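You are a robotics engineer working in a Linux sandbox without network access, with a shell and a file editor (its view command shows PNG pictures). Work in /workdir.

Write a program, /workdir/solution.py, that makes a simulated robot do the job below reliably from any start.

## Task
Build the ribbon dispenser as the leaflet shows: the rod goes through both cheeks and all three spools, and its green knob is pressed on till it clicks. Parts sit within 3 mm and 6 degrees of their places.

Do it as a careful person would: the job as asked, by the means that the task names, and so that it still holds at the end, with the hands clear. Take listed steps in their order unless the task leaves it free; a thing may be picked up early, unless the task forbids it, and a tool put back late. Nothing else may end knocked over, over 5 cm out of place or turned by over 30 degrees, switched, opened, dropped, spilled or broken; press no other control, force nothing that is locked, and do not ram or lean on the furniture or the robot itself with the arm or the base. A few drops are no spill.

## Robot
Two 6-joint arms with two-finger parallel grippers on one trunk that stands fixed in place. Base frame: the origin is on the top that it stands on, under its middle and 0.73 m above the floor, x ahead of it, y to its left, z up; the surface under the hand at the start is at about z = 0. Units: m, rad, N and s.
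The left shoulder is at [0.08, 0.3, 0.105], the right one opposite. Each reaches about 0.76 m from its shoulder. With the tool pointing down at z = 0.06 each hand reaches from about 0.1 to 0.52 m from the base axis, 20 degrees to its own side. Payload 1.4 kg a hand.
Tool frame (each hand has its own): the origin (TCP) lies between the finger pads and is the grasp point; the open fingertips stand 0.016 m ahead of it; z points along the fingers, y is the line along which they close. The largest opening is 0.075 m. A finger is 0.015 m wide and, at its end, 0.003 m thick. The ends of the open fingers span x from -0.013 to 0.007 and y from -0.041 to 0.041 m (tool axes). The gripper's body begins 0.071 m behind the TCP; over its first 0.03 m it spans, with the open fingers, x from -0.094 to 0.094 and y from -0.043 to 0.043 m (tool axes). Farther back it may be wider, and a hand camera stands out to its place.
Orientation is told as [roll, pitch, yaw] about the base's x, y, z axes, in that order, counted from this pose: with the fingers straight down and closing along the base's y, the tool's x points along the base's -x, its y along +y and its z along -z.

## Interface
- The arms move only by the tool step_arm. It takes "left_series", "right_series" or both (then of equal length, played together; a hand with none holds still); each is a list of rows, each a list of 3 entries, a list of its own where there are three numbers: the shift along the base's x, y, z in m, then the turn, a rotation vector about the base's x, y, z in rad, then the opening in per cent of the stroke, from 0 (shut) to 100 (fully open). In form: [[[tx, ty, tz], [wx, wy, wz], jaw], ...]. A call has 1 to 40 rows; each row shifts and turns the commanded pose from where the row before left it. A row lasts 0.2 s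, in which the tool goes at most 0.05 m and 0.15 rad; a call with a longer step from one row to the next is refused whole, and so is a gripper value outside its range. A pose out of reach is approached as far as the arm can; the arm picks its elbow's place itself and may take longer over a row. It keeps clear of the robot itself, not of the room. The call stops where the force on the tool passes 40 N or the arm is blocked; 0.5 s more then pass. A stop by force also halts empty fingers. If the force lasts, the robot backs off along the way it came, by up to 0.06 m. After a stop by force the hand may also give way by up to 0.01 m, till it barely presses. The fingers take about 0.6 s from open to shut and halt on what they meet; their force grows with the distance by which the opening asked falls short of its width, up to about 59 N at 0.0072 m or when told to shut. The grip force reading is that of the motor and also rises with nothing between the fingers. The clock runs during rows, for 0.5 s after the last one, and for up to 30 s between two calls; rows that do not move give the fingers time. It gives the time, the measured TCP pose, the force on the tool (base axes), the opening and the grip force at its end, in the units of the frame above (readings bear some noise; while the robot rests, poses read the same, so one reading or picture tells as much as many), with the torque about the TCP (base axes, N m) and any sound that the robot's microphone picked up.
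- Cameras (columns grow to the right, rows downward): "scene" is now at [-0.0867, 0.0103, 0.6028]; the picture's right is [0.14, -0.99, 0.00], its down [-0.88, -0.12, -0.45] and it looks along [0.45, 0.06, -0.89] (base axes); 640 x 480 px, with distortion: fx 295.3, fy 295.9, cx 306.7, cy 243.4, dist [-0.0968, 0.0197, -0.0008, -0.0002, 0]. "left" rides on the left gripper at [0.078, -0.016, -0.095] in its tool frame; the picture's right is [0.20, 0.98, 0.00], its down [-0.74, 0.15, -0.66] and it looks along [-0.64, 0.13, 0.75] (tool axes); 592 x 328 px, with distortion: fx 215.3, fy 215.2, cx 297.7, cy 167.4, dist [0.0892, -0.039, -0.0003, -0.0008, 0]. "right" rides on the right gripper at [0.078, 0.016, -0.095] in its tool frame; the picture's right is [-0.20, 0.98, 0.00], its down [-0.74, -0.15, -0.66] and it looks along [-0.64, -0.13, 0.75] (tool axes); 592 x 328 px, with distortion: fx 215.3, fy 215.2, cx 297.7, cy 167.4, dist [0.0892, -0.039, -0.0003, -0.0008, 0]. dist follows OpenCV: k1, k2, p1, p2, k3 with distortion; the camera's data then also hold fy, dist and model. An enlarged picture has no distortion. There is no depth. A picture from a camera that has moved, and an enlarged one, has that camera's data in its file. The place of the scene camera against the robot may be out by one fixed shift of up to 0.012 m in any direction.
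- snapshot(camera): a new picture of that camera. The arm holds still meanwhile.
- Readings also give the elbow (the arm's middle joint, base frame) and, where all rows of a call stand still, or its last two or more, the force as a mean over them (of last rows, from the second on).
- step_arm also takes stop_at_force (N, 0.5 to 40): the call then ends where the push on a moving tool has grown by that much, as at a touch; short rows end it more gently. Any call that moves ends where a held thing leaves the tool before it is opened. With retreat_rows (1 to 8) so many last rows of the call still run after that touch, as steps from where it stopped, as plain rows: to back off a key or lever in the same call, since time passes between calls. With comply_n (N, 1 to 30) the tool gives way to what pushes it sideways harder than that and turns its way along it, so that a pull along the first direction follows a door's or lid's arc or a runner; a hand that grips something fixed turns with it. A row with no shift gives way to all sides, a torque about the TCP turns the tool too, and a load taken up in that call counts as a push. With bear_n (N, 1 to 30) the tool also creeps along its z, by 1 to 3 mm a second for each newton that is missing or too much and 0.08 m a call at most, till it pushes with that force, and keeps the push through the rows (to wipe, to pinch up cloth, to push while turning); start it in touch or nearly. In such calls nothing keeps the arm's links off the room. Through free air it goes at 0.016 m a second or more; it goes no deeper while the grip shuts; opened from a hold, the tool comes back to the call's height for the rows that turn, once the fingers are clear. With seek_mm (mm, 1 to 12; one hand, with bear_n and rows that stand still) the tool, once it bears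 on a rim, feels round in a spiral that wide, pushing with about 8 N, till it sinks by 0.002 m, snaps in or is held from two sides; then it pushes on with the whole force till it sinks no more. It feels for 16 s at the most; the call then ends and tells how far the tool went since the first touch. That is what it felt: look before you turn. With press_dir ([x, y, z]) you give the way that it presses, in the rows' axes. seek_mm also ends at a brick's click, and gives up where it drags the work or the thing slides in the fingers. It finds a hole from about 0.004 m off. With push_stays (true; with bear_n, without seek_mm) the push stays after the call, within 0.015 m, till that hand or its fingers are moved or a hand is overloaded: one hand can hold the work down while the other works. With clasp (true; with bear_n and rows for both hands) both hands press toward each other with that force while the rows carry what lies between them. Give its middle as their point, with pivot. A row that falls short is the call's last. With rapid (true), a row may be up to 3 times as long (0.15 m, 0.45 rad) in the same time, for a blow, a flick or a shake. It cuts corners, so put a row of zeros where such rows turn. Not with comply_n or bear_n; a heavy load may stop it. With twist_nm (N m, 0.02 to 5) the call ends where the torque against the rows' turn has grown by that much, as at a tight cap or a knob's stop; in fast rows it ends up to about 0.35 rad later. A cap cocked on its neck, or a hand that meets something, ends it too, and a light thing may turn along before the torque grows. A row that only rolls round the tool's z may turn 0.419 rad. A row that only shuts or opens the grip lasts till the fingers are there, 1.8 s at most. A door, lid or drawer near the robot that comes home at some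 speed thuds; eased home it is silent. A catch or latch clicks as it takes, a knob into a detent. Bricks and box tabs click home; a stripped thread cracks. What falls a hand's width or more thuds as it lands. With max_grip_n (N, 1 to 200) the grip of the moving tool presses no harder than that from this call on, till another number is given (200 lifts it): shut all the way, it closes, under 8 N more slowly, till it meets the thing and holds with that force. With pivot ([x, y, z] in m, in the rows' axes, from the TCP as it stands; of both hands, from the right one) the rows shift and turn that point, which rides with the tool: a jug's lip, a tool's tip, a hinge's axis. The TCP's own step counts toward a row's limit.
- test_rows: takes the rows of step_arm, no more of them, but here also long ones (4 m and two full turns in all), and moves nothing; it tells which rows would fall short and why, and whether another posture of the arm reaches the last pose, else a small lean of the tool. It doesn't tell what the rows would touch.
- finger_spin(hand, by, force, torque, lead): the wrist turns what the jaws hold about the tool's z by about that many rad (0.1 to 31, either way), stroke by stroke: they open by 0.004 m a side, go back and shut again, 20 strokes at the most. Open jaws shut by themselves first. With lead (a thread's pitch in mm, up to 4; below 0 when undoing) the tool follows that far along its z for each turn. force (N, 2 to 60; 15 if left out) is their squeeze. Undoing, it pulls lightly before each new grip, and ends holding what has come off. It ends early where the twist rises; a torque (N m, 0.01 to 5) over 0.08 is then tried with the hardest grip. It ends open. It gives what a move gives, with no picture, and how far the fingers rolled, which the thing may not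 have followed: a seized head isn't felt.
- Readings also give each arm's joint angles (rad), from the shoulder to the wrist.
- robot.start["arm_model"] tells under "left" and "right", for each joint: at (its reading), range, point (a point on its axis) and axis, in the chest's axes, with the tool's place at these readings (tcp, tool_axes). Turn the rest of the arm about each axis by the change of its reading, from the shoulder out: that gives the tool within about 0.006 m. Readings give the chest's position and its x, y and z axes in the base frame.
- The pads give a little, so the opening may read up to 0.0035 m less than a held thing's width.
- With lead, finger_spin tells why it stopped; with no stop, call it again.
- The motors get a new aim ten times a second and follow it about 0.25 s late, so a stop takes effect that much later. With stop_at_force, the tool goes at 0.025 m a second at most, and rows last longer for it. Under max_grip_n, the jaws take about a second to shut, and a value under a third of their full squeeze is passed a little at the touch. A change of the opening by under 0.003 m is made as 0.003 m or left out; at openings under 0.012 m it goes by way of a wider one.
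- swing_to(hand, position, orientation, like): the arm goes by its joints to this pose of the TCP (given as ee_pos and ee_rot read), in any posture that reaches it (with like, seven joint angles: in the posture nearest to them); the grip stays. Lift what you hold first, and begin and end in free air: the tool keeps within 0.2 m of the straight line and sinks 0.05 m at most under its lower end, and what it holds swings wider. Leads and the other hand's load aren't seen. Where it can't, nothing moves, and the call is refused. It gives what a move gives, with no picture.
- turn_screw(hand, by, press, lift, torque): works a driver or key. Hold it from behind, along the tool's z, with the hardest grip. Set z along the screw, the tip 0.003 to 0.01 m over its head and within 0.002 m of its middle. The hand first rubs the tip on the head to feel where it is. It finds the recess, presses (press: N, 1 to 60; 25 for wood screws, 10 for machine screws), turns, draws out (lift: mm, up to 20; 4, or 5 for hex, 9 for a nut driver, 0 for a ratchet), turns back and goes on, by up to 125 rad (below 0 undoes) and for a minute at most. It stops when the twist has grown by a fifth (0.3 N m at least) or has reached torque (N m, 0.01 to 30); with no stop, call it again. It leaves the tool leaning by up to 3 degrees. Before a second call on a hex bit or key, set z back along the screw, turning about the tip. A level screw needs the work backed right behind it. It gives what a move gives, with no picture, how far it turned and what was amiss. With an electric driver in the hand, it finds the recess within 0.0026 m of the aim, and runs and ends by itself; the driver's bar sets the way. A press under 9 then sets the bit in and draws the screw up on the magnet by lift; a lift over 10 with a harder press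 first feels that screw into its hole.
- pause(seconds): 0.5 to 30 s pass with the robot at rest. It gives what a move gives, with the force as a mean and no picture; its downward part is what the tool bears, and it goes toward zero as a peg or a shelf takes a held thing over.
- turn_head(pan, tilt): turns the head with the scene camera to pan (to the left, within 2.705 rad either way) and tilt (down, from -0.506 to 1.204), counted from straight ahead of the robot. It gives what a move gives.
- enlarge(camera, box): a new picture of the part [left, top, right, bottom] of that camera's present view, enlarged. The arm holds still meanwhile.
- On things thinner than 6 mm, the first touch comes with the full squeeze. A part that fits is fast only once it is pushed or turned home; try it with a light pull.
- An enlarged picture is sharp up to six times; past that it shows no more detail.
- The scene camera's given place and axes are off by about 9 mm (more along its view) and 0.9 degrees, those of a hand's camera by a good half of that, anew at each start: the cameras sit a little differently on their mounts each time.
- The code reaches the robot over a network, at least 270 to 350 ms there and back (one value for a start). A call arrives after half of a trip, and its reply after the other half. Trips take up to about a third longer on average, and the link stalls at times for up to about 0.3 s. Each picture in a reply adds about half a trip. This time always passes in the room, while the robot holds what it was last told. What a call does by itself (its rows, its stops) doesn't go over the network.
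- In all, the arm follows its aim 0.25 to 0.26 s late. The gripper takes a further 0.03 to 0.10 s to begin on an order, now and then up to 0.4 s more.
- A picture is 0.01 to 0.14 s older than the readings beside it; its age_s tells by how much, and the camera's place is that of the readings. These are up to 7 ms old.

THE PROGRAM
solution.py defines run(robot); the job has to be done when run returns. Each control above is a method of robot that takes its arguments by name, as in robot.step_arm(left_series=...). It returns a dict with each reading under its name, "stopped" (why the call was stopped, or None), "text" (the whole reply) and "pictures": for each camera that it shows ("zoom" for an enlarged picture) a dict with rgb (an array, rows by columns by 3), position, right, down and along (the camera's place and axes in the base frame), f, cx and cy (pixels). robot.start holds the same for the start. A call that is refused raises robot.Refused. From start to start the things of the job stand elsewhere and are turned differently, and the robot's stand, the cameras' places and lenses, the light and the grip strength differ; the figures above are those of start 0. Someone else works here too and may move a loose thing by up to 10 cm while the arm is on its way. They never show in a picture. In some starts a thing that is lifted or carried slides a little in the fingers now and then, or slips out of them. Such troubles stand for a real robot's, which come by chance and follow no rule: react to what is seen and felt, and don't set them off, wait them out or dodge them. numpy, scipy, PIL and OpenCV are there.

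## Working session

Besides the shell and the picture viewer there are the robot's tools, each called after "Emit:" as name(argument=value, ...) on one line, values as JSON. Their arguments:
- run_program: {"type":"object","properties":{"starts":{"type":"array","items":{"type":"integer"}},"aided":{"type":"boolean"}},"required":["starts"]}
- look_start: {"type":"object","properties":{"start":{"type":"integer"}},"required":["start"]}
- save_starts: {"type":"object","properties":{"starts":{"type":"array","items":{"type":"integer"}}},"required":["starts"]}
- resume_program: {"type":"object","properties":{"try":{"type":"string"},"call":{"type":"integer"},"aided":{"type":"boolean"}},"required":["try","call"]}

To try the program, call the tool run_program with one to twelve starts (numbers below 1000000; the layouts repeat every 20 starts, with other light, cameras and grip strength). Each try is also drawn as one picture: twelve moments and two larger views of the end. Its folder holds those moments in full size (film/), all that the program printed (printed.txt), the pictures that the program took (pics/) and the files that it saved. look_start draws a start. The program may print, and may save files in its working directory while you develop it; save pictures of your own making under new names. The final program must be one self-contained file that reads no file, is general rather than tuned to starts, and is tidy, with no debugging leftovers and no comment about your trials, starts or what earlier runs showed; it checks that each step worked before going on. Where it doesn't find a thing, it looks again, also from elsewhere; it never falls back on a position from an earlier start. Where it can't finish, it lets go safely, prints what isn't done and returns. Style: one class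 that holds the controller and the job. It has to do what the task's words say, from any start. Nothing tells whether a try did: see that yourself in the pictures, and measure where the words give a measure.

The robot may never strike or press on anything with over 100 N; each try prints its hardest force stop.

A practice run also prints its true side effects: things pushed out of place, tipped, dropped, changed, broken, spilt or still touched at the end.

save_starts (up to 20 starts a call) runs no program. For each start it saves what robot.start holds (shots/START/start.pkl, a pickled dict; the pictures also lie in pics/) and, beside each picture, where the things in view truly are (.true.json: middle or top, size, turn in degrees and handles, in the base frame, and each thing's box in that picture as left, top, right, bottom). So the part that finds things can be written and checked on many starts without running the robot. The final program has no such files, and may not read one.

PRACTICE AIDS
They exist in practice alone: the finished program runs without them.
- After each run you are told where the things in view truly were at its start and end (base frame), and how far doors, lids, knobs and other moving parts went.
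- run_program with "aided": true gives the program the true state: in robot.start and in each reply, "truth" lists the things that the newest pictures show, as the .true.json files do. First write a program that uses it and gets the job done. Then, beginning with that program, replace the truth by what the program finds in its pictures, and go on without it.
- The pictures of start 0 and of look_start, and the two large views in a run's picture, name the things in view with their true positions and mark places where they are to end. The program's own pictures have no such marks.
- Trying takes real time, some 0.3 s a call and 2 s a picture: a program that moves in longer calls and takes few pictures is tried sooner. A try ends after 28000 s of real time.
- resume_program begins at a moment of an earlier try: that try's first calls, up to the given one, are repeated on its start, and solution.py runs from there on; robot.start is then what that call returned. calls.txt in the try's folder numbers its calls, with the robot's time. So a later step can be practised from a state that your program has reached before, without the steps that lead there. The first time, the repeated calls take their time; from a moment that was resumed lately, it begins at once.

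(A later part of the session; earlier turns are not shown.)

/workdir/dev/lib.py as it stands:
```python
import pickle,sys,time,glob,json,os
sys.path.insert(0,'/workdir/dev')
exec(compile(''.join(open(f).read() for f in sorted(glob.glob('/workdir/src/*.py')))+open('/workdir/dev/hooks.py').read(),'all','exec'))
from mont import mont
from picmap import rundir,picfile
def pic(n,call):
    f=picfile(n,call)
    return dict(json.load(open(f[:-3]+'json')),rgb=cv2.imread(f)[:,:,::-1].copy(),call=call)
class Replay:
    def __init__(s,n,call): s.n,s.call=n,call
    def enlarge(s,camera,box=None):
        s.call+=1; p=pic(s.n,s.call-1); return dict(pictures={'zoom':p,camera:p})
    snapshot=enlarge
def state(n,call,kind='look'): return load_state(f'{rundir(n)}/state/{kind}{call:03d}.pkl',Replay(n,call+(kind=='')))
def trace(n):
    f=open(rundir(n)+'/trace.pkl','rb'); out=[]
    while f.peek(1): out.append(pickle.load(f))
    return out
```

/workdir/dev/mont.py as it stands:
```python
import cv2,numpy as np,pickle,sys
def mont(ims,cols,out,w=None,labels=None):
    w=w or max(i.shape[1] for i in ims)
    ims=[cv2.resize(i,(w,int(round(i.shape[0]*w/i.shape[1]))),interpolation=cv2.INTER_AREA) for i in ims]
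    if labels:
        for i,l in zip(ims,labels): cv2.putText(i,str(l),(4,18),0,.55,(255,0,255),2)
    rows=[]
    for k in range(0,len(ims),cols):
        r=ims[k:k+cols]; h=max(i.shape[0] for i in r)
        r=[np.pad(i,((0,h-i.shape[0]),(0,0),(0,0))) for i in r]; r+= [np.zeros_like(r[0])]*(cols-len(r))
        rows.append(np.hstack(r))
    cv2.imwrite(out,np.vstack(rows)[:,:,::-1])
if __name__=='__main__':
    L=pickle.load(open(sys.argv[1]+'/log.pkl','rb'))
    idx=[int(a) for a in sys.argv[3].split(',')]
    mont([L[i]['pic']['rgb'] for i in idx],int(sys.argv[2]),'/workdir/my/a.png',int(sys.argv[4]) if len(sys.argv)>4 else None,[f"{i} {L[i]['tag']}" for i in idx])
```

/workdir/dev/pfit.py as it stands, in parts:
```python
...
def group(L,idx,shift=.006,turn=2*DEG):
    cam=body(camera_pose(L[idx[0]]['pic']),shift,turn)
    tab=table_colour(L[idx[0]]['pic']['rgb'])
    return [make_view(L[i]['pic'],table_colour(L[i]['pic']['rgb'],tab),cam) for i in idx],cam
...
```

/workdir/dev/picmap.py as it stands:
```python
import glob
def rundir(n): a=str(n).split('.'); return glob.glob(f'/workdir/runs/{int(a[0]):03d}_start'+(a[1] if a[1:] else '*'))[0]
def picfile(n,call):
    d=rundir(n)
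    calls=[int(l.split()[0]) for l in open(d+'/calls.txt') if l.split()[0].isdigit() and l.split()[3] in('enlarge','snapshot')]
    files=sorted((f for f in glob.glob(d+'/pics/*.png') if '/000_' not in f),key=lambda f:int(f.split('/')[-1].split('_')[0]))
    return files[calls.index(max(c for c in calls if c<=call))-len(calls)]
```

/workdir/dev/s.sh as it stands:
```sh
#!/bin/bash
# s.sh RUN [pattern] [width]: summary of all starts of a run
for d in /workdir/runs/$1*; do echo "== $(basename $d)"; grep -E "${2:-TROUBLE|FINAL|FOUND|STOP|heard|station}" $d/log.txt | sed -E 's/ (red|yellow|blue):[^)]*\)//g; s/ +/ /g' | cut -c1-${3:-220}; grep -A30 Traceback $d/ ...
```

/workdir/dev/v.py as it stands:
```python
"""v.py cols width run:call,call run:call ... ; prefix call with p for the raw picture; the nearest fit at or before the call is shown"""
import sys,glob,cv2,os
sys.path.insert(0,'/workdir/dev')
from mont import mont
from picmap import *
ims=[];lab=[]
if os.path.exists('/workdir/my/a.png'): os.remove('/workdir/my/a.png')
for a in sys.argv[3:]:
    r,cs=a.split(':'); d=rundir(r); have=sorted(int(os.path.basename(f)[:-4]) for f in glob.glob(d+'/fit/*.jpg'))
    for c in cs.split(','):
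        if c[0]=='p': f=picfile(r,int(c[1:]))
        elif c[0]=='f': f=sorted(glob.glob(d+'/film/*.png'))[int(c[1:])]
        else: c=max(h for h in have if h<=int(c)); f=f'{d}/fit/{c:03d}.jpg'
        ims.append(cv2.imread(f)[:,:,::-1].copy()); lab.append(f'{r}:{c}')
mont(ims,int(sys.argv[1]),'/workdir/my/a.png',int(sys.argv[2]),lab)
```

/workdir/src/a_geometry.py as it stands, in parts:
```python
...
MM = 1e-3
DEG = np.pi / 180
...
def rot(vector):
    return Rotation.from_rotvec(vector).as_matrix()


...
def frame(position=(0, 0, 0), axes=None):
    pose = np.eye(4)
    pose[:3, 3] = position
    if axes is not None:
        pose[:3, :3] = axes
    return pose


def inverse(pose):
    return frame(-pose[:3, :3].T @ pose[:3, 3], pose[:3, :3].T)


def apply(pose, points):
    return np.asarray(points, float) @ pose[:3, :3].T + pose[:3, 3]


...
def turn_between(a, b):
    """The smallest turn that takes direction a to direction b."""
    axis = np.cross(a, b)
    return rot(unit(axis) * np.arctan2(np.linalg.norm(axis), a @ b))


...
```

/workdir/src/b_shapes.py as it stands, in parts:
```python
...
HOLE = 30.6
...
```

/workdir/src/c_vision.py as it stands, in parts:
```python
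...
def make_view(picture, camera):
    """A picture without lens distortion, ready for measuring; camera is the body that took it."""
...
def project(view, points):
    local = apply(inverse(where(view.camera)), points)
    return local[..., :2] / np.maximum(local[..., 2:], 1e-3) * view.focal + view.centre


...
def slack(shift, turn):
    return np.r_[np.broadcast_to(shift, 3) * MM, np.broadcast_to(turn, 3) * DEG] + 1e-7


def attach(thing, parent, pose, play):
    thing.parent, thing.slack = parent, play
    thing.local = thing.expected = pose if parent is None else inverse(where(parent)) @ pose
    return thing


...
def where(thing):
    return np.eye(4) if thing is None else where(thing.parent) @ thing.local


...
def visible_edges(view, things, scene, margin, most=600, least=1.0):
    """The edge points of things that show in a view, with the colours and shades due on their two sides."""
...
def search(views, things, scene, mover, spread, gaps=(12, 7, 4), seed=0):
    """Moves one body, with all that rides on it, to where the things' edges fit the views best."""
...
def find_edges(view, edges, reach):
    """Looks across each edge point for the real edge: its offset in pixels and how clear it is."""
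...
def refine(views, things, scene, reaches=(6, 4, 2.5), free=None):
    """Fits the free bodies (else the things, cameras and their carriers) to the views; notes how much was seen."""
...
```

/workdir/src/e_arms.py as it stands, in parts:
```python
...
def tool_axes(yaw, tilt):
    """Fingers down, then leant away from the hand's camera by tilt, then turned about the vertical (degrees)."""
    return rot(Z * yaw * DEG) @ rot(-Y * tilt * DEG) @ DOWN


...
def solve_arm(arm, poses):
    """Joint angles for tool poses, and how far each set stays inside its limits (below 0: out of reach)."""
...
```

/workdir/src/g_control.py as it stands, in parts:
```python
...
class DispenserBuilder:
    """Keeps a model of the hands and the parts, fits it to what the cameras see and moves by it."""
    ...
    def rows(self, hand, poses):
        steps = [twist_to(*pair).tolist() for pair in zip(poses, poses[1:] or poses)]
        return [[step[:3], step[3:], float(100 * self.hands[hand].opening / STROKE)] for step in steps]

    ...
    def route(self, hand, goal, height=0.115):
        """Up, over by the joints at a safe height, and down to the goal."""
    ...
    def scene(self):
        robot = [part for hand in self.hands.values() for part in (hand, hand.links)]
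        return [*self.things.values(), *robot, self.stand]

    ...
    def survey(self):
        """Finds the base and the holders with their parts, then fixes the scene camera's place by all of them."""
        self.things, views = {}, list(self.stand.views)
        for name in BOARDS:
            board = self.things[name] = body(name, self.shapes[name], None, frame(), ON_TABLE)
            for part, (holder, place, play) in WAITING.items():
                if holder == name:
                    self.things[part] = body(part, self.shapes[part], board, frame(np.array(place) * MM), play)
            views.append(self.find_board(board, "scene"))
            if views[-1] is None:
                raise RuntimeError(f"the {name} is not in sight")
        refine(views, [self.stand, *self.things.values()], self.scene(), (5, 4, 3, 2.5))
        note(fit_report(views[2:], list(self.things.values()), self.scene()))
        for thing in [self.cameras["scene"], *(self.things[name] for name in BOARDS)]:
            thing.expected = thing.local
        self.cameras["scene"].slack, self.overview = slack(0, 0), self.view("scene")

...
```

```bash
cd /workdir; dev/s.sh 040 'TROUBLE|FOUND|DROP|DONE' 120 | sed 's/RuntimeError//'
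```

```text
== 040_start160
[47 74] DROP cheek 1 7
[48 80] TROUBLE ('the cheek 1 has left the hand') 
[70 93] FOUND cheek 1 scene 0.61 None [226.9 117.62 18.61] [-0.94 -0.1 0.32] (-1.9 0.2 -0.2 y2.2 t71)
[135 312] DROP cheek 2 3
[136 317] TROUBLE ('the cheek 2 has left the hand') 
[158 331] FOUND cheek 2 scene 0.51 None [19.3 64.77 18. ] [-0.99 -0.14 -0.05] (-2.3 -1.1 7.4 y27.1 t101)
[169 419] TROUBLE ('the right hand did not get to its place') 
[184 431] TROUBLE ('the cheek 2 is out of reach') 
[199 447] TROUBLE ('the cheek 2 is out of reach') 
[215 463] TROUBLE ('the cheek 2 is out of reach') 
== 040_start162
[48 79] DROP cheek 1 13
[49 85] TROUBLE ('the cheek 1 has left the hand') 
[65 98] FOUND cheek 1 scene 0.77 None [ 56.96 117.39 4.26] [-1. -0. -0.01] (-1.5 0.4 0.4 y-8.1)
[130 263] DROP cheek 2 3
[131 268] TROUBLE ('the cheek 2 has left the hand') 
[146 283] FOUND cheek 2 scene 0.92 rack [241.11 229.11 45.54] [ 0.01 -0. 1. ] (-1.8 0.1 0.0 y-0.1)
[185 363] CHEEKS DONE
== 040_start163
[47 80] DROP cheek 1 2
[48 84] TROUBLE ('the cheek 1 has left the hand') 
[70 98] FOUND cheek 1 scene 0.56 None [185.95 162.55 19.55] [-1. 0.02 -0. ] (-0.7 0.2 0.6 y19.7)
[139 332] DROP cheek 2 7
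[140 338] TROUBLE ('the cheek 2 has left the hand') 
[157 352] FOUND cheek 2 scene 0.73 None [180.65 224.93 19.24] [-1. -0.01 -0.01] (-1.6 -0.6 0.3 y32.7)
[173 408] TROUBLE ('the fingers missed the cheek 2') 
[189 423] FOUND cheek 2 scene 0.78 None [180.45 237.5 12.24] [-0.92 -0.23 -0.33] (-0.9 -0.2 -1.0 y0.4 t109)
[196 454] TROUBLE ('the left hand did not get to its place') 
[209 470] TROUBLE ('the cheek 2 is out of reach') 
[222 486] TROUBLE ('the cheek 2 is out of reach') 
== 040_start164
[47 78] DROP cheek 1 6
[48 82] TROUBLE ('the cheek 1 has left the hand') 
[64 96] FOUND cheek 1 scene 0.67 None [250.95 156.5 55.75] [ 0.01 -0.01 1. ] (-1.0 0.5 0.2 y-0.0)
[113 203] DROP cheek 2 4
[114 208] TROUBLE ('the cheek 2 has left the hand') 
[136 221] FOUND cheek 2 scene 0.08 None [255.45 182.51 54.73] [0.42 0.08 0.91] (36.9 100.7 7.0 y8.3)
[147 303] FOUND cheek 2 left 0.37 None [234.13 153.04 59.41] [ 0.17 -0.29 0.94] (13.7 67.7 11.4 y6.0)
[155 370] FOUND cheek 2 left 0.69 None [515.29 57.91 41. ] [-0.3 0.08 0.95] (291.3 -26.8 -7.1 y-31.7)
[167 418] TROUBLE ('the spool rest is not where it was') 
[185 432] FOUND cheek 2 scene 0.68 None [502.16 53.12 28.82] [-0.02 1. -0.05] (288.6 -29.5 -10.7 y3.9)
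[202 498] TROUBLE ('the fingers missed the cheek 2') 
[224 537] TROUBLE ('the fingers missed the cheek 2') 
[247 578] TROUBLE ('the fingers missed the cheek 2') 
== 040_start166
[69 122] DROP cheek 1 4
[70 127] TROUBLE ('the cheek 1 has left the hand') 
[86 140] FOUND cheek 1 scene 0.82 None [253.45 177.05 55.67] [0.02 0. 1. ] (-1.4 0.1 0.2 y0.3)
[135 251] DROP cheek 2 5
[136 256] TROUBLE ('the cheek 2 has left the hand') 
[152 269] FOUND cheek 2 scene 0.73 None [141.51 140.96 6.18] [-1. -0.02 0.05] (-2.2 -0.1 1.8 y-13.7)
[166 309] TROUBLE ('the left hand did not get to its place') 
[187 345] TROUBLE ('the left hand did not get to its place') 
[208 381] TROUBLE ('the left hand did not get to its place') 
[229 416] TROUBLE ('the left hand did not get to its place') 
== 040_start167
[47 78] DROP cheek 1 5
[48 84] TROUBLE ('the cheek 1 has left the hand') 
[70 97] FOUND cheek 1 scene 0.32 None [114.32 123.24 48.25] [-0.31 0.94 0.12] (-17.3 -12.2 0.3 y0.6)
[75 183] FOUND cheek 1 left 0.67 None [433.34 170.08 23.87] [ 0.2 0.93 -0.29] (269.5 49.4 -10.6 y13.4)
[86 211] TROUBLE ('the cheek 1 is not where it was') 
[102 225] FOUND cheek 1 scene 0.74 None [456.92 91.97 23.75] [-0.11 0.92 -0.38] (292.8 -29.2 -10.0 y16.6)
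[112 256] TROUBLE ('the spool rest is not where it was') 
[128 270] FOUND cheek 1 scene 0.73 None [494.25 24. 41.42] [0.09 0.04 0.99] (322.0 -96.2 -4.0 y12.4)
[140 307] TROUBLE ('the right hand did not get to its place') 
[159 341] TROUBLE ('the right hand did not get to its place') 
[178 374] TROUBLE ('the left hand did not get to its place') 
== 040_start168
[26 38] TROUBLE ('the base has left the hand') 
[49 79] TROUBLE ('the right hand did not get to its place') 
[72 125] TROUBLE ('the right hand did not get to its place') 
[122 214] DROP cheek 1 10
[123 220] TROUBLE ('the cheek 1 has left the hand') 
[139 234] FOUND cheek 1 scene 0.69 None [230.16 122.56 13.75] [-0.9 -0.42 -0.1 ] (-1.1 -0.4 -0.4 y0.5 t96)
[203 395] DROP cheek 2 25
[204 404] TROUBLE ('the cheek 2 has left the hand') 
[225 418] FOUND cheek 2 scene 0.87 None [ 98.7 -29.27 24.21] [-0. 0.98 -0.19] (-0.5 0.1 0.8 y-0.4 t103)
[230 418] TROUBLE ('the cheek 2 is out of reach') 
== 040_start170
[47 78] DROP cheek 1 10
[48 84] TROUBLE ('the cheek 1 has left the hand') 
[64 97] FOUND cheek 1 scene 0.83 None [228.28 147.53 55.73] [0.02 0. 1. ] (-0.5 -0.4 0.2 y-0.2)
[112 208] DROP cheek 2 2
[113 212] TROUBLE ('the cheek 2 has left the hand') 
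[129 227] FOUND cheek 2 scene 0.64 None [264.52 160.51 21.88] [-1. 0.01 0.07] (-2.0 -1.0 2.3 y-6.5)
[182 359] CHEEKS DONE
== 040_start171
[47 73] DROP cheek 1 3
[48 78] TROUBLE ('the cheek 1 has left the hand') 
[70 91] FOUND cheek 1 scene 0.55 None [243.83 278.28 59.13] [-0.07 -0.25 0.97] (-4.3 1.4 3.9 y-10.6)
[119 268] DROP cheek 2 4
[120 273] TROUBLE ('the cheek 2 has left the hand') 
[136 286] FOUND cheek 2 scene 0.71 None [336.58 223.48 15.93] [-0.96 0.01 0.29] (-1.4 -0.9 0.4 y2.5 t72)
[189 414] CHEEKS DONE
== 040_start172
[47 76] DROP cheek 1 1
[48 80] TROUBLE ('the cheek 1 has left the hand') 
[63 94] FOUND cheek 1 scene 0.94 rack [307.15 239.54 45.58] [0.02 0. 1. ] (-0.7 0.6 0.1 y-0.2)
[112 189] DROP cheek 2 5
[113 194] TROUBLE ('the cheek 2 has left the hand') 
[135 206] FOUND cheek 2 scene 0.49 None [165.72 345.29 4.73] [-1. 0.02 0.01] (-1.8 -0.2 0.7 y-19.2)
[142 206] TROUBLE ('the cheek 2 is out of reach') 
[155 297] TROUBLE ('the cheek 2 is out of reach') 
[168 312] TROUBLE ('the cheek 2 is out of reach') 
[181 328] TROUBLE ('the cheek 2 is out of reach') 
```

```bash
cd /workdir && l(){ awk -v a=$2 -v b=$3 '{c=substr($1,2)+0} c>=a&&c<=b' runs/040_start$1/log.txt | grep -vE 'lock|sag|CHECK| hand (left|right)' | cut -c1-${4:-210}; }; echo 168; l 168 24 26; l 168 33 49 | grep -v 'fit s3'; echo 166; l 166 158 166; l 166 183 187;  echo 163; l 163 163 173; l 163 195 196;  echo 160; l 160 164 169; python3 dev/v.py 4 480 40.164:185,155 40.167:102,p64 40.166:152,162 40.163:157,169
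```

```text
168
[24 34]   step 6  r [ 189.8 -115.3   40.1] F[ 1.  -1.2 -0.3] g75.0/0 
[24 34]    grasp base (0.4 0.4 0.2 | 0.0 0.0 0.0) 0.0
[25 36]   step 1 {'max_grip_n': 40} r [ 189.7 -115.3   40.6] F[-0.8 -0.9 -0.1] g54.1/35 
[26 38]   step 29  r [ 189.5 -117.4  113.4] F[-1.5 -1.7 -1.9] g18.0/0 STOP stopped in row 5 (right hand): the held thing left the tool; the commanded pose is now the measured one
[26 38] TROUBLE RuntimeError('the base has left the hand') 
[33 48]   step 4  r [ 199.1 -123.5  155.3] F[-1.3 -0.3  0. ] g8.0/0 
[34 54]   step 24  r [ 216.1 -406.7  132.2] F[-0.8  0.4  1.6] g8.0/0 
[40 54] base [ 0.19 -0.12 -0.51] [ 0.25  0.02 -1.57] right 1.9499354878747792 [0.25 0.02 0.08]
[41 65]   step 26  r [ 194.8 -126.3   89.9] F[1.1 1.  1.1] g74.6/0 
[42 67]   step 6  r [ 192.9 -125.4   87.6] F[ 0.2 -0.9 -0.1] g74.6/0 
[44 67]   fit s43,r44 base:93,97(-1.2 0.2 -0.5 y-0.4)
[45 72]   step 9  r [ 190.5 -117.5   42.1] F[ 0.1 -0.3  0.4] g74.6/0 
[46 72]   fit r46 base:95(-1.3 0.3 -0.5 y-0.6)
[47 75]   step 6  r [ 189.2 -117.1   40.2] F[ 0.8 -0.4 -1.6] g74.6/0 
[47 75]    grasp base (-0.5 -0.3 0.0 | -0.1 -0.2 -0.1) 0.0
[48 77]   step 1 {'max_grip_n': 40} r [ 189.7 -116.8   40. ] F[1.  0.3 0.3] g54.1/36 
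[49 79]   step 29  r [ 194.2 -124.3  119.2] F[-1.4 -0.6 -1.2] g48.1/0 STOP stopped in row 7 (right hand): the held thing left the tool; the commanded pose is now the measured one
[49 79] TROUBLE RuntimeError('the right hand did not get to its place') 
166
[158 269] PASS left 2 [-0.26 -0.72 -0.64]
[158 269] carry cheek 2 left 0.32126364959806786 grip 15 0.062
[159 296]   step 13  l [185.5 149.8  69.8] F[-0.4  0.   1. ] g75.1/0 
[160 298]   step 6  l [183.9 149.9  67.5] F[ 0.  -0.8 -0.6] g75.1/0 
[162 298]   fit s161,l162 rack:91,92(-0.7 0.2 -0.5 y0.3) c2:91,86(-2.0 -0.0 1.7 y-18.3)
[163 304]   step 11  l [186.6 146.8  18.9] F[ 0.7 -2.  14.8] g61.5/0 
[164 304]   fit l164 c2:82(-0.1 -0.9 1.5 y-1.7)
[165 307]   step 6  l [185.  147.9  17.3] F[-0.4 -0.7 12.9] g61.5/0 
[166 309]   step 7  l [184.7 147.6  16.8] F[-0.4 -0.3 25.4] g61.5/0 
[166 309] TROUBLE RuntimeError('the left hand did not get to its place') 
[183 334]   fit s182,l183 rack:92,91(-1.6 0.3 -0.5 y0.3) c2:81,85(-2.1 -0.0 1.6 y-11.0)
[184 340]   step 11  l [186.4 146.7  18.8] F[ 0.1 -0.3 13.1] g61.8/0 
[185 340]   fit l185 c2:83(-0.8 -0.8 1.4 y-3.6)
[186 343]   step 6  l [185.9 146.8  18. ] F[ 0.4  0.1 13. ] g61.8/0 
[187 345]   step 8  l [183.9 147.8  15.7] F[ 0.3 -0.8 26.9] g61.8/0 
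[187 345] TROUBLE RuntimeError('the left hand did not get to its place') 
163
[163 352] PASS left 2 [-0.26 -0.72 -0.64]
[163 352] carry cheek 2 left 0.2870426515412929 grip 15 0.062
[164 391]   step 26  l [177.7 183.5  87.7] F[ 1.3 -1.1  1.4] g75.0/0 
[165 394]   step 6  l [177.2 183.1  83.7] F[-0.1  1.2  0.6] g75.0/0 
[167 394]   fit s166,l167 rack:82,94(-0.6 -0.3 -0.5 y-0.1) c2:-,85(-1.2 -0.3 -0.3 y-11.1)
[168 400]   step 10  l [188.  182.2  34.2] F[0.7 1.  2.6] g61.9/0 
[169 400]   fit l169 c2:88(-0.7 -1.1 -0.5 y-14.6)
[170 403]   step 6  l [188.9 182.1  34.7] F[-0.7 -0.7  3.8] g61.9/0 
[171 404]   step 2  l [188.8 181.9  34.6] F[ 0.  -0.2  6.6] g61.9/0 
[172 406]   step 2  l [188.7 181.7  34.4] F[-1.6  0.8  9. ] g61.9/0 
[172 406]    grasp cheek 2 (-1.0 -1.1 2.9 | -0.1 0.1 -0.1) -6.2780962153093505
[173 408]   step 1 {'max_grip_n': 40} l [186.1 183.9  34.1] F[-1.5  1.5  7.9] g0.0/40 
[173 408] TROUBLE RuntimeError('the fingers missed the cheek 2') 
[195 423] PASS left 2 [-0.32 -0.88 -0.34]
[195 423] carry cheek 2 left 2.791732674605162 grip 16 0.062
[196 454] TROUBLE RuntimeError('the left hand did not get to its place') 
160
[164 331] PASS right 0 [-0.26  0.72 -0.64]
[164 331] carry cheek 2 right 0.6147132072026243 grip 15 0.062
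[165 413]   step 22  r [60.8 51.7 85. ] F[-0.3  1.   1.4] g74.9/0 
[166 415]   step 6  r [60.  50.5 82.6] F[ 0.2 -0.1 -0.8] g74.9/0 
[168 415]   fit s167,r168 rack:94,98(-1.1 -0.5 -0.5 y0.0) c2:77,64(-2.9 -1.0 6.7 y-33.6 t101)
[169 419]   step 9  r [50.9 63.4 75.1] F[-0.2 -0.5  1.7] g61.9/0  STOP  the arm can: row 4 (row 4: the arm would meet the robot's body; short by 0.004 m and 0.0 rad)
[169 419] TROUBLE RuntimeError('the right hand did not get to its place') 
```

View /workdir/my/a.png

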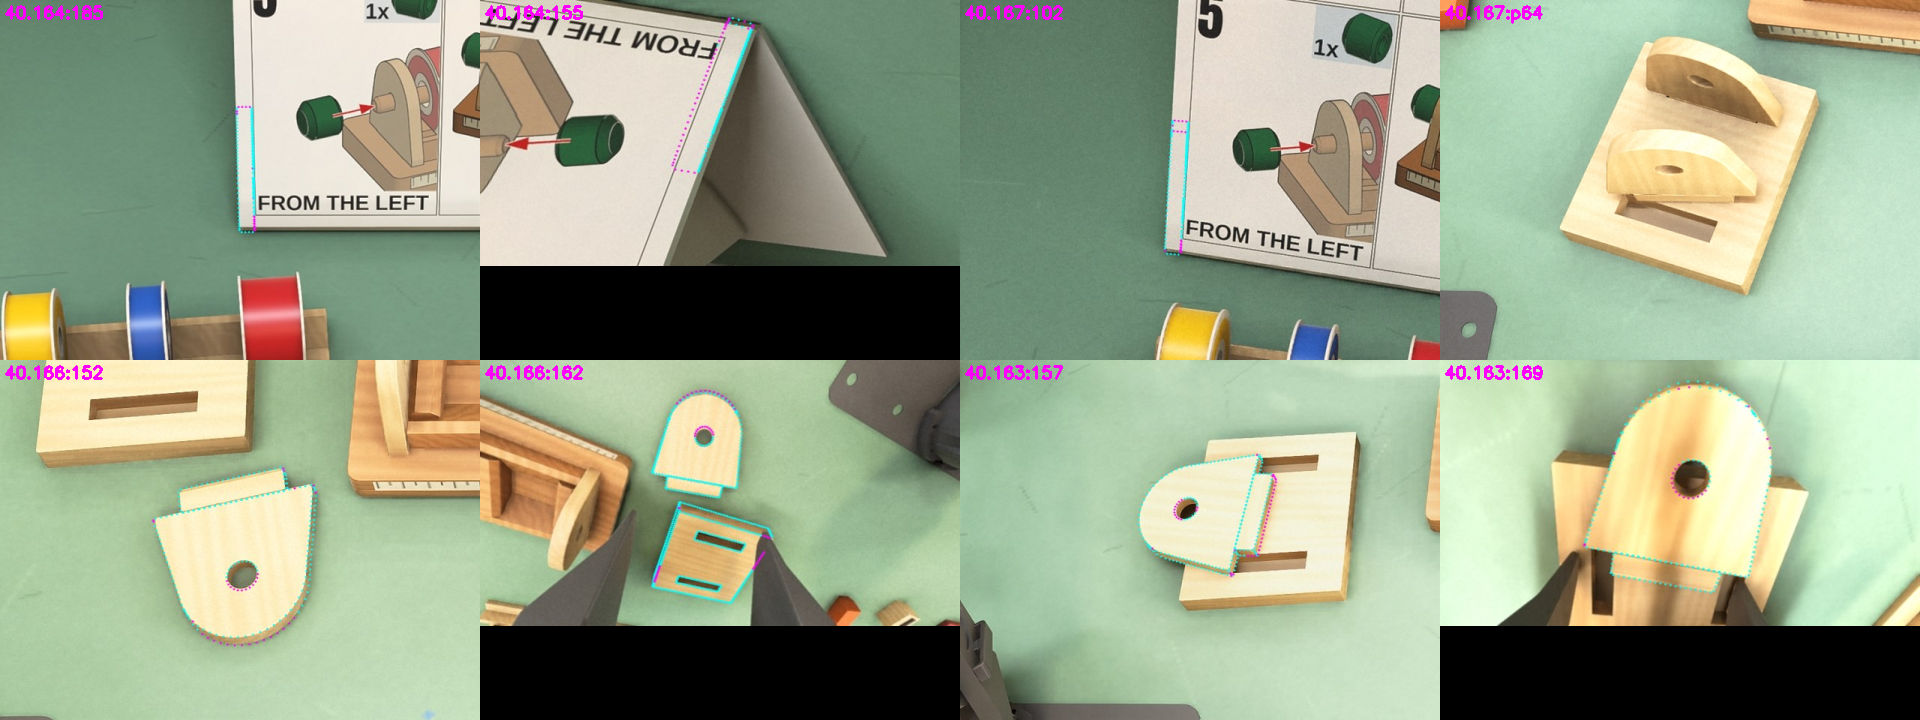

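```bash
cd /workdir && cat src/b_shapes.py | sed -n 1,107p; grep -n -A8 'def tool_axes\|def clearance' src/*.py | cut -d- -f3- | cut -c1-170; cat > dev/r_probe2.py <<'E'
import re as _re


def run(robot):
    job = DispenserBuilder(robot)
    h = job.hands["left"]
    h.opening = 0.0
    for col, dirs in ((1, (-60, 0, 50)), (0, (0, 45, 80))):
        for d in dirs:
            out = rot(Z * d * DEG) @ X
            line = []
            for lean in (0, 20, 40, 55):
                cell = []
                for yaw in (0, 90, -90, 180):
                    axes = rot(np.cross(Z, out) * lean * DEG) @ tool_axes(d + yaw, 0)
                    rs = np.arange(0.2, 0.03, -0.01)
                    poses = [frame(job.columns[col] + r * out + 0.006 * Z - 0.016 * axes[:, 2], axes) for r in rs]
                    m = solve_arm(h.arm, poses)[1]
                    ok = np.flatnonzero(m > 0.03)
                    if not len(ok):
                        cell.append("  -  ")
                        continue
                    poses, rs = [poses[k] for k in ok], rs[ok]
                    way = job.route("left", poses[0])[:-1][::-2][::-1][-22:]
                    t = robot.test_rows(left_series=job.rows("left", [h.command, *way, *poses]))["text"]
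                    f = _re.search(r"row (\d+)[^;)]*would meet", t)
                    k = int(f.group(1)) - 1 - len(way) if f else None
                    cell.append("%2s/%2d" % ("ok" if k is None else "xx" if k <= 0 else round(rs[k - 1] * 100), round(rs[-1] * 100)))
                line.append(" ".join(cell))
            print(col, "%3d" % d, " | ".join(line))
    print(t[:300], job.columns)
E
python3 dev/build.py dev/r_probe2.py
```

```text
# Every part has its x axis along the rod, pointing from the knob's end to the black head's end.

PLATE = 18.0
HOLE = 30.6
TAB = 10.0
AXIS = (PLATE + HOLE) * MM
ROD_HEIGHT = AXIS - 0.8 * MM
SLOT = 66.0 * MM
ROD = 163.0 * MM     # from the middle of the head to the tip
SPOOLS = {"red": (30, -34), "yellow": (24, 6), "blue": (18, 40)}     # width and middle of the bay
CHEEKS = ("cheek 1", "cheek 2")
BOARDS = {"base": (85, 40), "rod rest": (100, 45), "rack": (42, 40), "spool rest": (85, 35)}


def trough(half_length, bottom, outside, height):
    outline = [(8.35, 0), (outside, 0), (outside, height), (8.15 + height, height)]
    return [prism([(side * y, bottom + z) for y, z in outline], 0, -half_length, half_length, "wood") for side in (1, -1)]


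def slots(x, z, half_width, half_length):
    return [drawn([(*p, z) for p in rectangle(half_width, half_length, side * x)]) for side in (1, -1)]


def base_shape():
    outline = [(a * (80 + 5 * np.cos(t)), b * (35 + 5 * np.sin(t)))
               for a in (1, -1) for b in (1, -1) for t in np.linspace(0, np.pi / 2, 7)]
    section = mirrored([(6.05, PLATE), (6.05, PLATE + 12.8), (3.05, PLATE + 16.85)])
    dividers = [prism([(x + dx, z) for dx, z in section], 1, -20, 20, "wood") for x in (-55.5, -12.5, 24.5, 55.5)]
    return union(prism(outline, 2, PLATE - 15.7, PLATE, "wood"), *trough(61.5, PLATE, 27.05, 14), *dividers,
                 *slots(66.05, PLATE, 4.25, 20.3))


def cheek_shape():
    arc = [(23.6 * np.cos(t), 23.6 * np.sin(t)) for t in np.linspace(11.8, 168.2, 25) * DEG]
    tab = mirrored([(20, -HOLE), (20, -HOLE - TAB)])
    return union(prism(arc + mirrored([(30.5, -HOLE)]), 0, -4, 4, "wood"), prism(tab, 0, -4, 4, "wood"),
                 drawn(ring(4, 5.8, 24)), drawn(ring(-4, 5.8, 24)))


def spool_shape(colour):
    half = SPOOLS[colour][0] / 2
    parts = [lathe([(1.3 - half, 25), (half - 1.3, 25)], colour)]
    for side in (1, -1):
        for radius, proud, paint in ((27, 0, "white"), (22.8, 0.02, colour), (13, 0.04, "white")):
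            parts.append(lathe([(side * (half - 1.3), radius), (side * (half + proud), radius)], paint))
        parts.append(drawn(ring(side * half, 8, 24)))
    return union(*parts)


def rod_shape():
    return union(lathe([(-163, 3.5), (-161.5, 5), (-11, 5)], "wood"),
                 lathe([(-11, 10), (-9, 12), (7, 12), (11, 8)], "black"))


def knob_shape():
    return union(lathe([(11, 10), (9, 12), (-7, 12), (-11, 8)], "green"), drawn(ring(11, 6.1, 24)))


def rod_rest_shape():
    blocks = [prism([(y + side * a, z) for a, z in section], 0, x - half, x + half, "wood", False)
              for x, y, half, section in ((-62, 26, 5, ((0, 4.5), (0, 16), (8, 24), (13, 24), (13, 4.5))),
                                          (34, 26, 5, ((0, 4.5), (0, 16), (8, 24), (13, 24), (13, 4.5))),
                                          (-70, -24, 9, ((0, 4.5), (10, 15), (15, 15), (15, 4.5))))
              for side in (1, -1)]
    return union(prism(rectangle(100, 45), 2, 0, 4.5, "wood"), *blocks)


def hand_shape(gap, camera):
    """Fingers, palm, wrist and camera in the tool's frame; only the fingertips' outline is for fitting."""
    sections = ((16, -2.9, 7.7, 2.0), (10, -8.8, 8.7, 2.9), (-5, -20.8, 8.4, 5.2), (-28, -36.2, 9.5, 12.3),
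                (-58, -60, 10, 24.4))
    cube = apply(camera, [(x * MM, y * MM, z * MM) for x, y in rectangle(13, 13) for z in (-26, -1)]) / MM
    stalk = [end + [0, y, z] for y, z in rectangle(6, 6) for end in (cube.mean(0), np.array([-44, 0, -120]))]
    parts = [prism(rectangle(47, max(gap / 2 / MM + 25, 43), -37), 2, -85, -58, "black", False),
             prism(rectangle(30, 30, -44), 2, -200, -85, "black", False),
             solid(cube, "black", False), solid(stalk, "black", False)]
    for side in (1, -1):
        for pair in zip(sections, sections[1:]):
            piece = solid([(x, side * (gap / 2 / MM + y), z)
                           for z, low, high, thick in pair for x in (low, high) for y in (0, thick)], "black")
            lengthwise = (np.abs(piece.edges[:, 5]) > 0.1) | (piece.edges[:, 2] > 15.9 * MM)
            piece.edges = piece.edges[lengthwise & (piece.edges[:, 2] > -28 * MM)]
            parts.append(piece)
    return union(*parts)


def stand_shape(shoulders):
    """The plates under the two arms, of which only the inner ends are for fitting, and the pole of the head."""
    outline = mirrored([(36, 94), (30, 100), (36, -94), (30, -100)])
    plates = union(*[prism(point[:2] / MM + outline, 2, 0, 2, "grey") for point in shoulders])
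    plates.edges = plates.edges[np.abs(plates.edges[:, 1]) < abs(shoulders[0][1]) - 0.07]
    foot = [(y, z) for _, y, z in ring(0, 53, 16)]
    pole = [(x, y, z) for back, z in ((0, 45), (-80, 450)) for x, y in rectangle(20, 20, back)]
    return union(plates, prism(foot, 2, 0, 12, "other", False), prism(rectangle(36, 36), 2, 0, 45, "other", False),
                 solid(pole, "other", False),
                 *[prism(rectangle(40, 40, *point[:2] / MM), 2, 2, 150, "other", False) for point in shoulders])


def all_shapes():
    shapes = {"base": base_shape(), "rod": rod_shape(), "knob": knob_shape(), "rod rest": rod_rest_shape(),
              "rack": union(prism(rectangle(42.5, 40), 2, 0, 15, "wood"), *slots(26, 15, 4.45, 21)),
              "spool rest": union(prism(rectangle(85, 35), 2, 0, 6, "wood"), *trough(85, 6, 25.2, 12))}
    shapes.update({name: cheek_shape() for name in CHEEKS})
    shapes.update({name: spool_shape(name) for name in SPOOLS})
    return shapes
src/e_arms.py:16:def tool_axes(yaw, tilt):
    """Fingers down, then leant away from the hand's camera by tilt, then turned about the vertical (degrees)."""
    return rot(Z * yaw * DEG) @ rot(-Y * tilt * DEG) @ DOWN


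def arm_model(model, chest):
    return SimpleNamespace(rest=np.array(model["at"])[JOINTS], limits=np.array(model["range"])[JOINTS],
                           points=np.array(model["point"])[JOINTS] + chest, axes=unit(np.array(model["axis"])[JOINTS]),
                           tool=frame(np.array(model["tcp"]) + chest, rot(rotvec(np.array(model["tool_axes"]).T))))

src/e_arms.py:74:def clearance(points, scene):
    """How near any of these points comes to the table or to a thing."""
    nearest = points[:, 2].min()
    for thing in scene:
        local = apply(inverse(where(thing)), points)
        for part in thing.shape.solids:
            near = local[np.linalg.norm(local - part.middle, axis=1) < part.radius + max(nearest, 0)]
            if len(near):
                nearest = min(nearest, (near @ part.planes[:, :3].T + part.planes[:, 3]).max(1).min())
2194 lines
```

Emit:
run_program(starts=[172], aided=true)

```text
start 172: the program ran to its end; ended at 24 s after 73 calls; force stops 0; side effects: none; picture: runs/041_start172/film.png
truly, at the start (base frame, m): dispenser base middle [0.254, 0.055, 0.018], turned 64.0 degrees; red ribbon spool middle [0.395, 0.176, 0.036], turned 86.0 degrees; yellow ribbon spool middle [0.404, 0.291, 0.036], turned 86.0 degrees; blue ribbon spool middle [0.4, 0.236, 0.036], turned 86.0 degrees; dispenser cheek middle [0.261, 0.217, 0.037], turned 26.0 degrees; dispenser cheek middle [0.308, 0.239, 0.037], turned 26.0 degrees; dispenser rod middle [0.318, -0.201, 0.023], turned -97.0 degrees; end knob middle [0.284, -0.12, 0.022], turned 86.0 degrees; spool rest middle [0.399, 0.232, 0.009], turned -94.0 degrees; letter l type block middle [0.386, 0.414, 0.012], turned -84.0 degrees; slotted rack middle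 [0.285, 0.228, 0.008], turned -64.0 degrees; lock wedge middle [0.296, 0.424, 0.011], turned -86.0 degrees; rod rest middle [0.294, -0.193, 0.012], turned -101.0 degrees; letter a type block middle [0.373, 0.486, 0.012], turned -80.0 degrees; letter t type block middle [0.293, 0.495, 0.012], turned -105.0 degrees; dispenser leaflet middle [0.588, 0.099, 0.133], turned -99.0 degrees
truly, at the end (base frame, m): dispenser base middle [0.254, 0.055, 0.018], turned 64.0 degrees; red ribbon spool middle [0.395, 0.176, 0.036], turned 86.0 degrees; yellow ribbon spool middle [0.404, 0.291, 0.036], turned 86.0 degrees; blue ribbon spool middle [0.4, 0.236, 0.036], turned 86.0 degrees; dispenser cheek middle [0.261, 0.217, 0.037], turned 26.0 degrees; dispenser cheek middle [0.308, 0.239, 0.037], turned 26.0 degrees; dispenser rod middle [0.318, -0.201, 0.023], turned -97.0 degrees; end knob middle [0.284, -0.12, 0.022], turned 86.0 degrees; spool rest middle [0.399, 0.232, 0.009], turned -94.0 degrees; letter l type block middle [0.386, 0.414, 0.012], turned -84.0 degrees; slotted rack middle [0.285, 0.228, 0.008], turned -64.0 degrees; lock wedge middle [0.296, 0.424, 0.011], turned -86.0 degrees; rod rest middle [0.294, -0.193, 0.012], turned -101.0 degrees; letter a type block middle [0.373, 0.486, 0.012], turned -80.0 degrees; letter t type block middle [0.293, 0.495, 0.012], turned -105.0 degrees; dispenser leaflet middle [0.588, 0.099, 0.133], turned -99.0 degrees
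1 -60 16/ 5 15/ 8 16/ 8   -   | 12/ 4 13/ 4 14/ 4   -   |  9/ 4 13/ 4 13/ 4   -   | ok/ 4 ok/ 4 ok/ 4   -  
1   0 17/ 5 13/ 8 13/ 8   -   | 12/ 4 10/ 4 10/ 4   -   |  8/ 4  8/ 4  8/ 4   -   | ok/ 4 ok/ 4 ok/ 4   -  
1  50 17/ 5 15/ 8 13/ 8   -   | 12/ 4 13/ 4 11/ 4   -   |  8/ 4 11/ 4 11/ 4   -   | ok/ 4 ok/ 4 ok/ 4   -  
0   0 11/ 4   -   11/ 4 13/ 4 |  5/ 4   -    9/ 4  8/ 4 | ok/ 4   -   ok/ 4  5/ 4 | ok/ 4   -   ok/ 4   -  
0  45 ok/13   -   11/ 4 13/ 4 | ok/ 8   -    9/ 4  8/ 4 | ok/ 4   -    9/ 4  5/ 4 | ok/ 4   -   ok/ 4 ok/ 4
0  80   -   xx/ 4 xx/ 4 xx/ 4 |   -   xx/ 4 xx/ 4 xx/ 4 | xx/19 xx/ 4 xx/ 4 xx/ 4 | xx/19 xx/18 xx/18 xx/ 4
left hand would fall short: row 7, 8, 9, 10 (row 7: the arm would meet the robot's body; short by 0.022 m and 0.087 rad; another posture of the arm reaches the last pose) [[ 0.    0.    0.  ]
 [ 0.06  0.3   0.  ]
 [ 0.06 -0.3   0.  ]]
```

```bash
cd /workdir && export OMP_NUM_THREADS=1 && cat > dev/t62.py <<'E'
from lib import *
def note(*a): pass
for n,c,cp,name,z in [('40.166',152,None,'cheek 2',4),('40.162',65,None,'cheek 1',4),('40.163',157,None,'cheek 2',19),('39.161',268,None,'cheek 2',4),('35.115',113,None,'cheek 2',4),('35.110',61,None,'cheek 1',4),('40.170',129,None,'cheek 2',19)]:
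    cp=min(int(f[-7:-4]) for f in glob.glob(rundir(n)+'/state/[0-9]*') if int(f[-7:-4])>=c)
    j=state(n,cp,''); t=j.things[name]; v=make_view(pic(n,c),j.cameras['scene'])
    P=where(t); eye=where(v.camera)[:3,3]; s=np.sign(P[2,0])
    p=eye+(P[:3,3]-eye)*(z*MM-eye[2])/(P[2,3]-eye[2])
    attach(t,None,frame(p,turn_between(P[:3,0],s*Z)@P[:3,:3]),slack((0,3,3),(5,0,0)))
    refine([v],[t],j.scene(),(8,6,6),free=[t])
    e=visible_edges(v,[t],j.scene(),3); off,cl=find_edges(v,e,6); L=apply(inverse(where(t)),e.points)/MM
    sc=v.focal[0]/apply(inverse(where(v.camera)),p)[2]*MM
    r=np.hypot(L[:,1],L[:,2]); out=np.sign(((e.pixels-project(v,apply(where(t),[s*4*MM,0,0])))*e.normal).sum(1))*off/sc
    seg={'top':(L[:,2]>19),'arc':(L[:,2]>6)&(L[:,2]<19)&(r>9),'sideU':(abs(L[:,1])>22)&(L[:,2]<4)&(L[:,2]>-12),'sideL':(abs(L[:,1])>22)&(L[:,2]<-14)&(L[:,2]>-30),'shoulder':(abs(L[:,2]+HOLE)<.1)&(abs(L[:,1])>21),'seam':(abs(L[:,2]+HOLE)<.1)&(abs(L[:,1])<20),'tabside':(L[:,2]<-31)&(L[:,2]>-40),'tabend':L[:,2]<-40.5,'holeT':(r<7)&(L[:,2]>3),'holeB':(r<7)&(L[:,2]<-3),'holeS':(r<7)&(abs(L[:,2])<3)}
    print(n,'%.2f %.1f'%(t.seen,sc),*['%s %.1f'%(k,np.median(out[m&(cl>.1)])) if (m&(cl>.1)).any() else k+' -' for k,m in seg.items()])
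E
python3 dev/t62.py
```

```text
40.166 0.75 3.6 top -0.1 arc 0.2 sideU 0.2 sideL 0.2 shoulder -0.4 seam 0.1 tabside -0.1 tabend -1.0 holeT -0.5 holeB -0.0 holeS -0.3
40.162 0.74 3.0 top -0.5 arc -0.2 sideU 0.1 sideL 0.1 shoulder 0.2 seam -0.1 tabside -0.1 tabend -0.2 holeT -1.2 holeB 0.5 holeS -0.5
40.163 0.78 2.6 top -0.5 arc -0.2 sideU -0.0 sideL 0.0 shoulder 0.1 seam -0.2 tabside -0.1 tabend -0.2 holeT -1.2 holeB 0.1 holeS -0.4
39.161 0.76 2.9 top -0.6 arc -0.2 sideU 0.1 sideL 0.1 shoulder 0.1 seam -0.1 tabside -0.0 tabend -0.5 holeT -0.9 holeB 0.4 holeS -0.4
35.115 0.79 2.4 top -0.1 arc 0.0 sideU 0.1 sideL 0.1 shoulder -0.4 seam 0.1 tabside -0.0 tabend -0.9 holeT -0.7 holeB -0.0 holeS -0.5
35.110 0.68 3.4 top -0.0 arc 0.0 sideU 0.1 sideL 0.2 shoulder -0.4 seam 0.2 tabside -0.1 tabend -0.9 holeT -0.6 holeB -0.0 holeS -0.3
40.170 0.67 2.8 top -0.5 arc -0.2 sideU -0.1 sideL -0.1 shoulder -0.2 seam -0.4 tabside -0.1 tabend -0.6 holeT -1.0 holeB 0.3 holeS -0.3
```

```bash
cd /workdir && for d in runs/034* runs/035* runs/037*; do grep -h KNOB $d/log.txt | awk -v d=${d#runs/} 'NR%3==2{s=$0} NR%3==0{gsub(/[][]/," ",s); split(s,a," "); gsub(/[][]/," "); printf "%s tip %.1f %.1f knob %.1f %.1f -> %.1f\n", d, a[5],a[6],a[8],a[9], $7-$4}'; done | column -c 200; grep -h FINAL runs/034*/log.txt runs/037*/log.txt | sed 's/[(|)]/ /g' | awk '{for(i=1;i<=NF;i++) s[i]+=$i; for(i=1;i<=NF;i++) w[i]=$i; n++} END{for(i=4;i<=NF;i++) printf (w[i]~/[a-z]/? "\n%s ":"%.1f "), (w[i]~/[a-z]/? w[i]:s[i]/n)}'; grep -n 'HOLE\b\|AXIS\|ROD_HEIGHT\|TAB\b' src/[fg]*.py | cut -c1-170
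```

```text
cheek 1.0 0.1 -0.1 -0.1 0.0 0.2 0.0 
cheek 2.0 -0.0 0.1 -0.2 0.0 -0.0 0.0 
red -0.2 -0.1 -0.6 0.0 -0.1 0.2 
yellow -0.2 -0.1 -0.6 0.0 0.0 0.0 
blue 0.1 -0.1 -0.7 0.0 -0.1 0.3 
rod 0.3 -0.1 -1.0 0.0 0.1 -0.2 
knob 0.6 -0.2 -1.0 0.0 -0.1 0.6 src/f_plan.py:15:WAITING = {"cheek 1": ("rack", (26, 0, 15 + HOLE), IN_SLOT), "cheek 2": ("rack", (-26, 0, 15 + HOLE), IN_SLOT),
src/g_control.py:313:                self.fit_seated(part, camera, base, frame((along, 0, AXIS)), SEATED[part.name])]
src/g_control.py:720:        corner = frame(np.array([0, 20, -HOLE - TAB]) * MM)
src/g_control.py:763:        place = frame((tip * MM + ROD, 0, AXIS + 1.7 * MM), swing @ self.hands["right"].roll)
src/g_control.py:768:        return (apply(self.in_base("rod"), -ROD * X) - AXIS * Z) / MM
src/g_control.py:817:            self.hands["right"].roll = self.fetch("rod", frame((0.088 + ROD, 0, AXIS)), ["right"])[1][:3, :3]
src/g_control.py:827:        attach(rod, base, where(base) @ frame((self.in_base("rod")[0, 3], 0, ROD_HEIGHT)), IN_HOLES)
src/g_control.py:832:        place = frame(np.array([self.rod_tip()[0] + depth - 11, *aside]) * MM + AXIS * Z, self.hands["left"].roll)
src/g_control.py:836:        note("KNOB", apply(self.in_base("rod"), -ROD * X) / MM - [0, 0, AXIS / MM], apply(self.in_base("knob"), 11 * MM * X) / MM - [0, 0, AXIS / MM]
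src/g_control.py:877:        _, seat = self.fetch("knob", frame((PLACES["knob"] - 0.025, 0, AXIS)), ["left"])
src/g_control.py:889:            attach(part, base, where(base) @ frame((PLACES[part.name] + MM, 0, ROD_HEIGHT)), IN_HOLES)
src/g_control.py:906:            hand, seat = self.fetch(name, frame((PLACES[name], 0, AXIS)), HANDS)
src/g_control.py:919:        note("FINAL", *[name + show(np.r_[place[:3, 3] - (PLACES[name], 0, AXIS), 0, place[1:3, 0]]) for name, place in places.items()])
src/g_control.py:921:                or abs(place[0, 0]) < np.cos(6 * DEG) or np.linalg.norm(place[:3, 3] - (PLACES[name], 0, AXIS)) > 3 * MM]
src/g_control.py:935:        if load.name == "knob" and np.linalg.norm(self.in_base("knob")[:3, 3] - (PLACES["knob"], 0, AXIS)) < 0.025:bash: column: command not found
```

```bash
cd /workdir && for d in runs/034* runs/035* runs/037*; do grep -h KNOB $d/log.txt | awk -v d=${d#runs/*start} 'NR%3==2{s=$0} NR%3==0{gsub(/[][]/," ",s); split(s,a," "); gsub(/[][]/," "); printf "%s tip %.1f %.1f knob %.1f %.1f -> %.1f\n", d, a[5],a[6],a[8],a[9], $7-$4}'; done | paste - - - ; grep -h ' TIP 75 ' runs/034*/log.txt runs/037*/log.txt | sed 's/.*) \[//; s/\].*//' | paste - - - - - -
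```

```text
71 tip 1.5 -3.8 knob -0.7 -1.0 -> 5.4	72 tip -0.2 -0.9 knob -1.3 -1.2 -> 5.6	76 tip 1.3 -3.3 knob -0.6 0.2 -> 4.5
77 tip 0.9 -3.1 knob -1.2 -0.5 -> 4.9	78 tip 0.3 -2.7 knob 0.9 -0.4 -> 5.2	79 tip 0.7 -2.5 knob -1.8 -1.0 -> 5.7
80 tip 0.9 -1.7 knob -0.3 -1.9 -> 4.6	82 tip 1.4 -4.8 knob -0.3 0.1 -> 4.9	84 tip 0.7 -1.7 knob -1.0 -0.8 -> 5.3
88 tip 2.0 -3.7 knob -0.9 -0.2 -> 5.1	94 tip 0.4 -0.8 knob -0.7 -2.2 -> 4.4	95 tip 1.1 -2.7 knob -1.3 -0.9 -> 3.0
95 tip 1.2 -3.0 knob -0.0 0.6 -> 4.9	103 tip 0.6 -2.1 knob -1.5 -0.8 -> 5.5	105 tip 0.2 1.8 knob -1.7 -0.5 -> 7.0
109 tip 0.7 -1.1 knob 0.2 -0.1 -> 5.0	113 tip 0.6 -1.1 knob -1.5 -2.2 -> 5.8	119 tip 0.8 -1.4 knob 1.8 0.8 -> 5.7
125 tip 0.7 -1.3 knob -1.1 -1.2 -> 3.1	127 tip 1.4 -3.0 knob -0.3 -0.0 -> 4.9	133 tip 0.7 -1.4 knob 1.3 -1.5 -> 5.4
144 tip 2.3 -4.2 knob -0.3 -0.3 -> 5.4	148 tip 0.2 -1.1 knob -0.8 -1.2 -> 5.1	
74.24  0.75 -0.75	75.08  1.11  1.15	75.18  0.68  0.87	74.47  0.22 -0.46	74.68 -0.2  -0.88	75.76 -0.69  0.24
75.22  1.   -0.21	74.74  1.52  1.14	74.75  0.51 -0.67	75.43  0.16 -0.23	74.45  0.53  1.45	75.34  1.26  1.22
75.9   0.82  1.42	75.3   1.57  1.1 	75.25  0.26 -1.54	74.72 -1.08  0.88	74.97  0.26  0.98	74.92  0.42  0.72
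74.42 -0.29  1.78					
```

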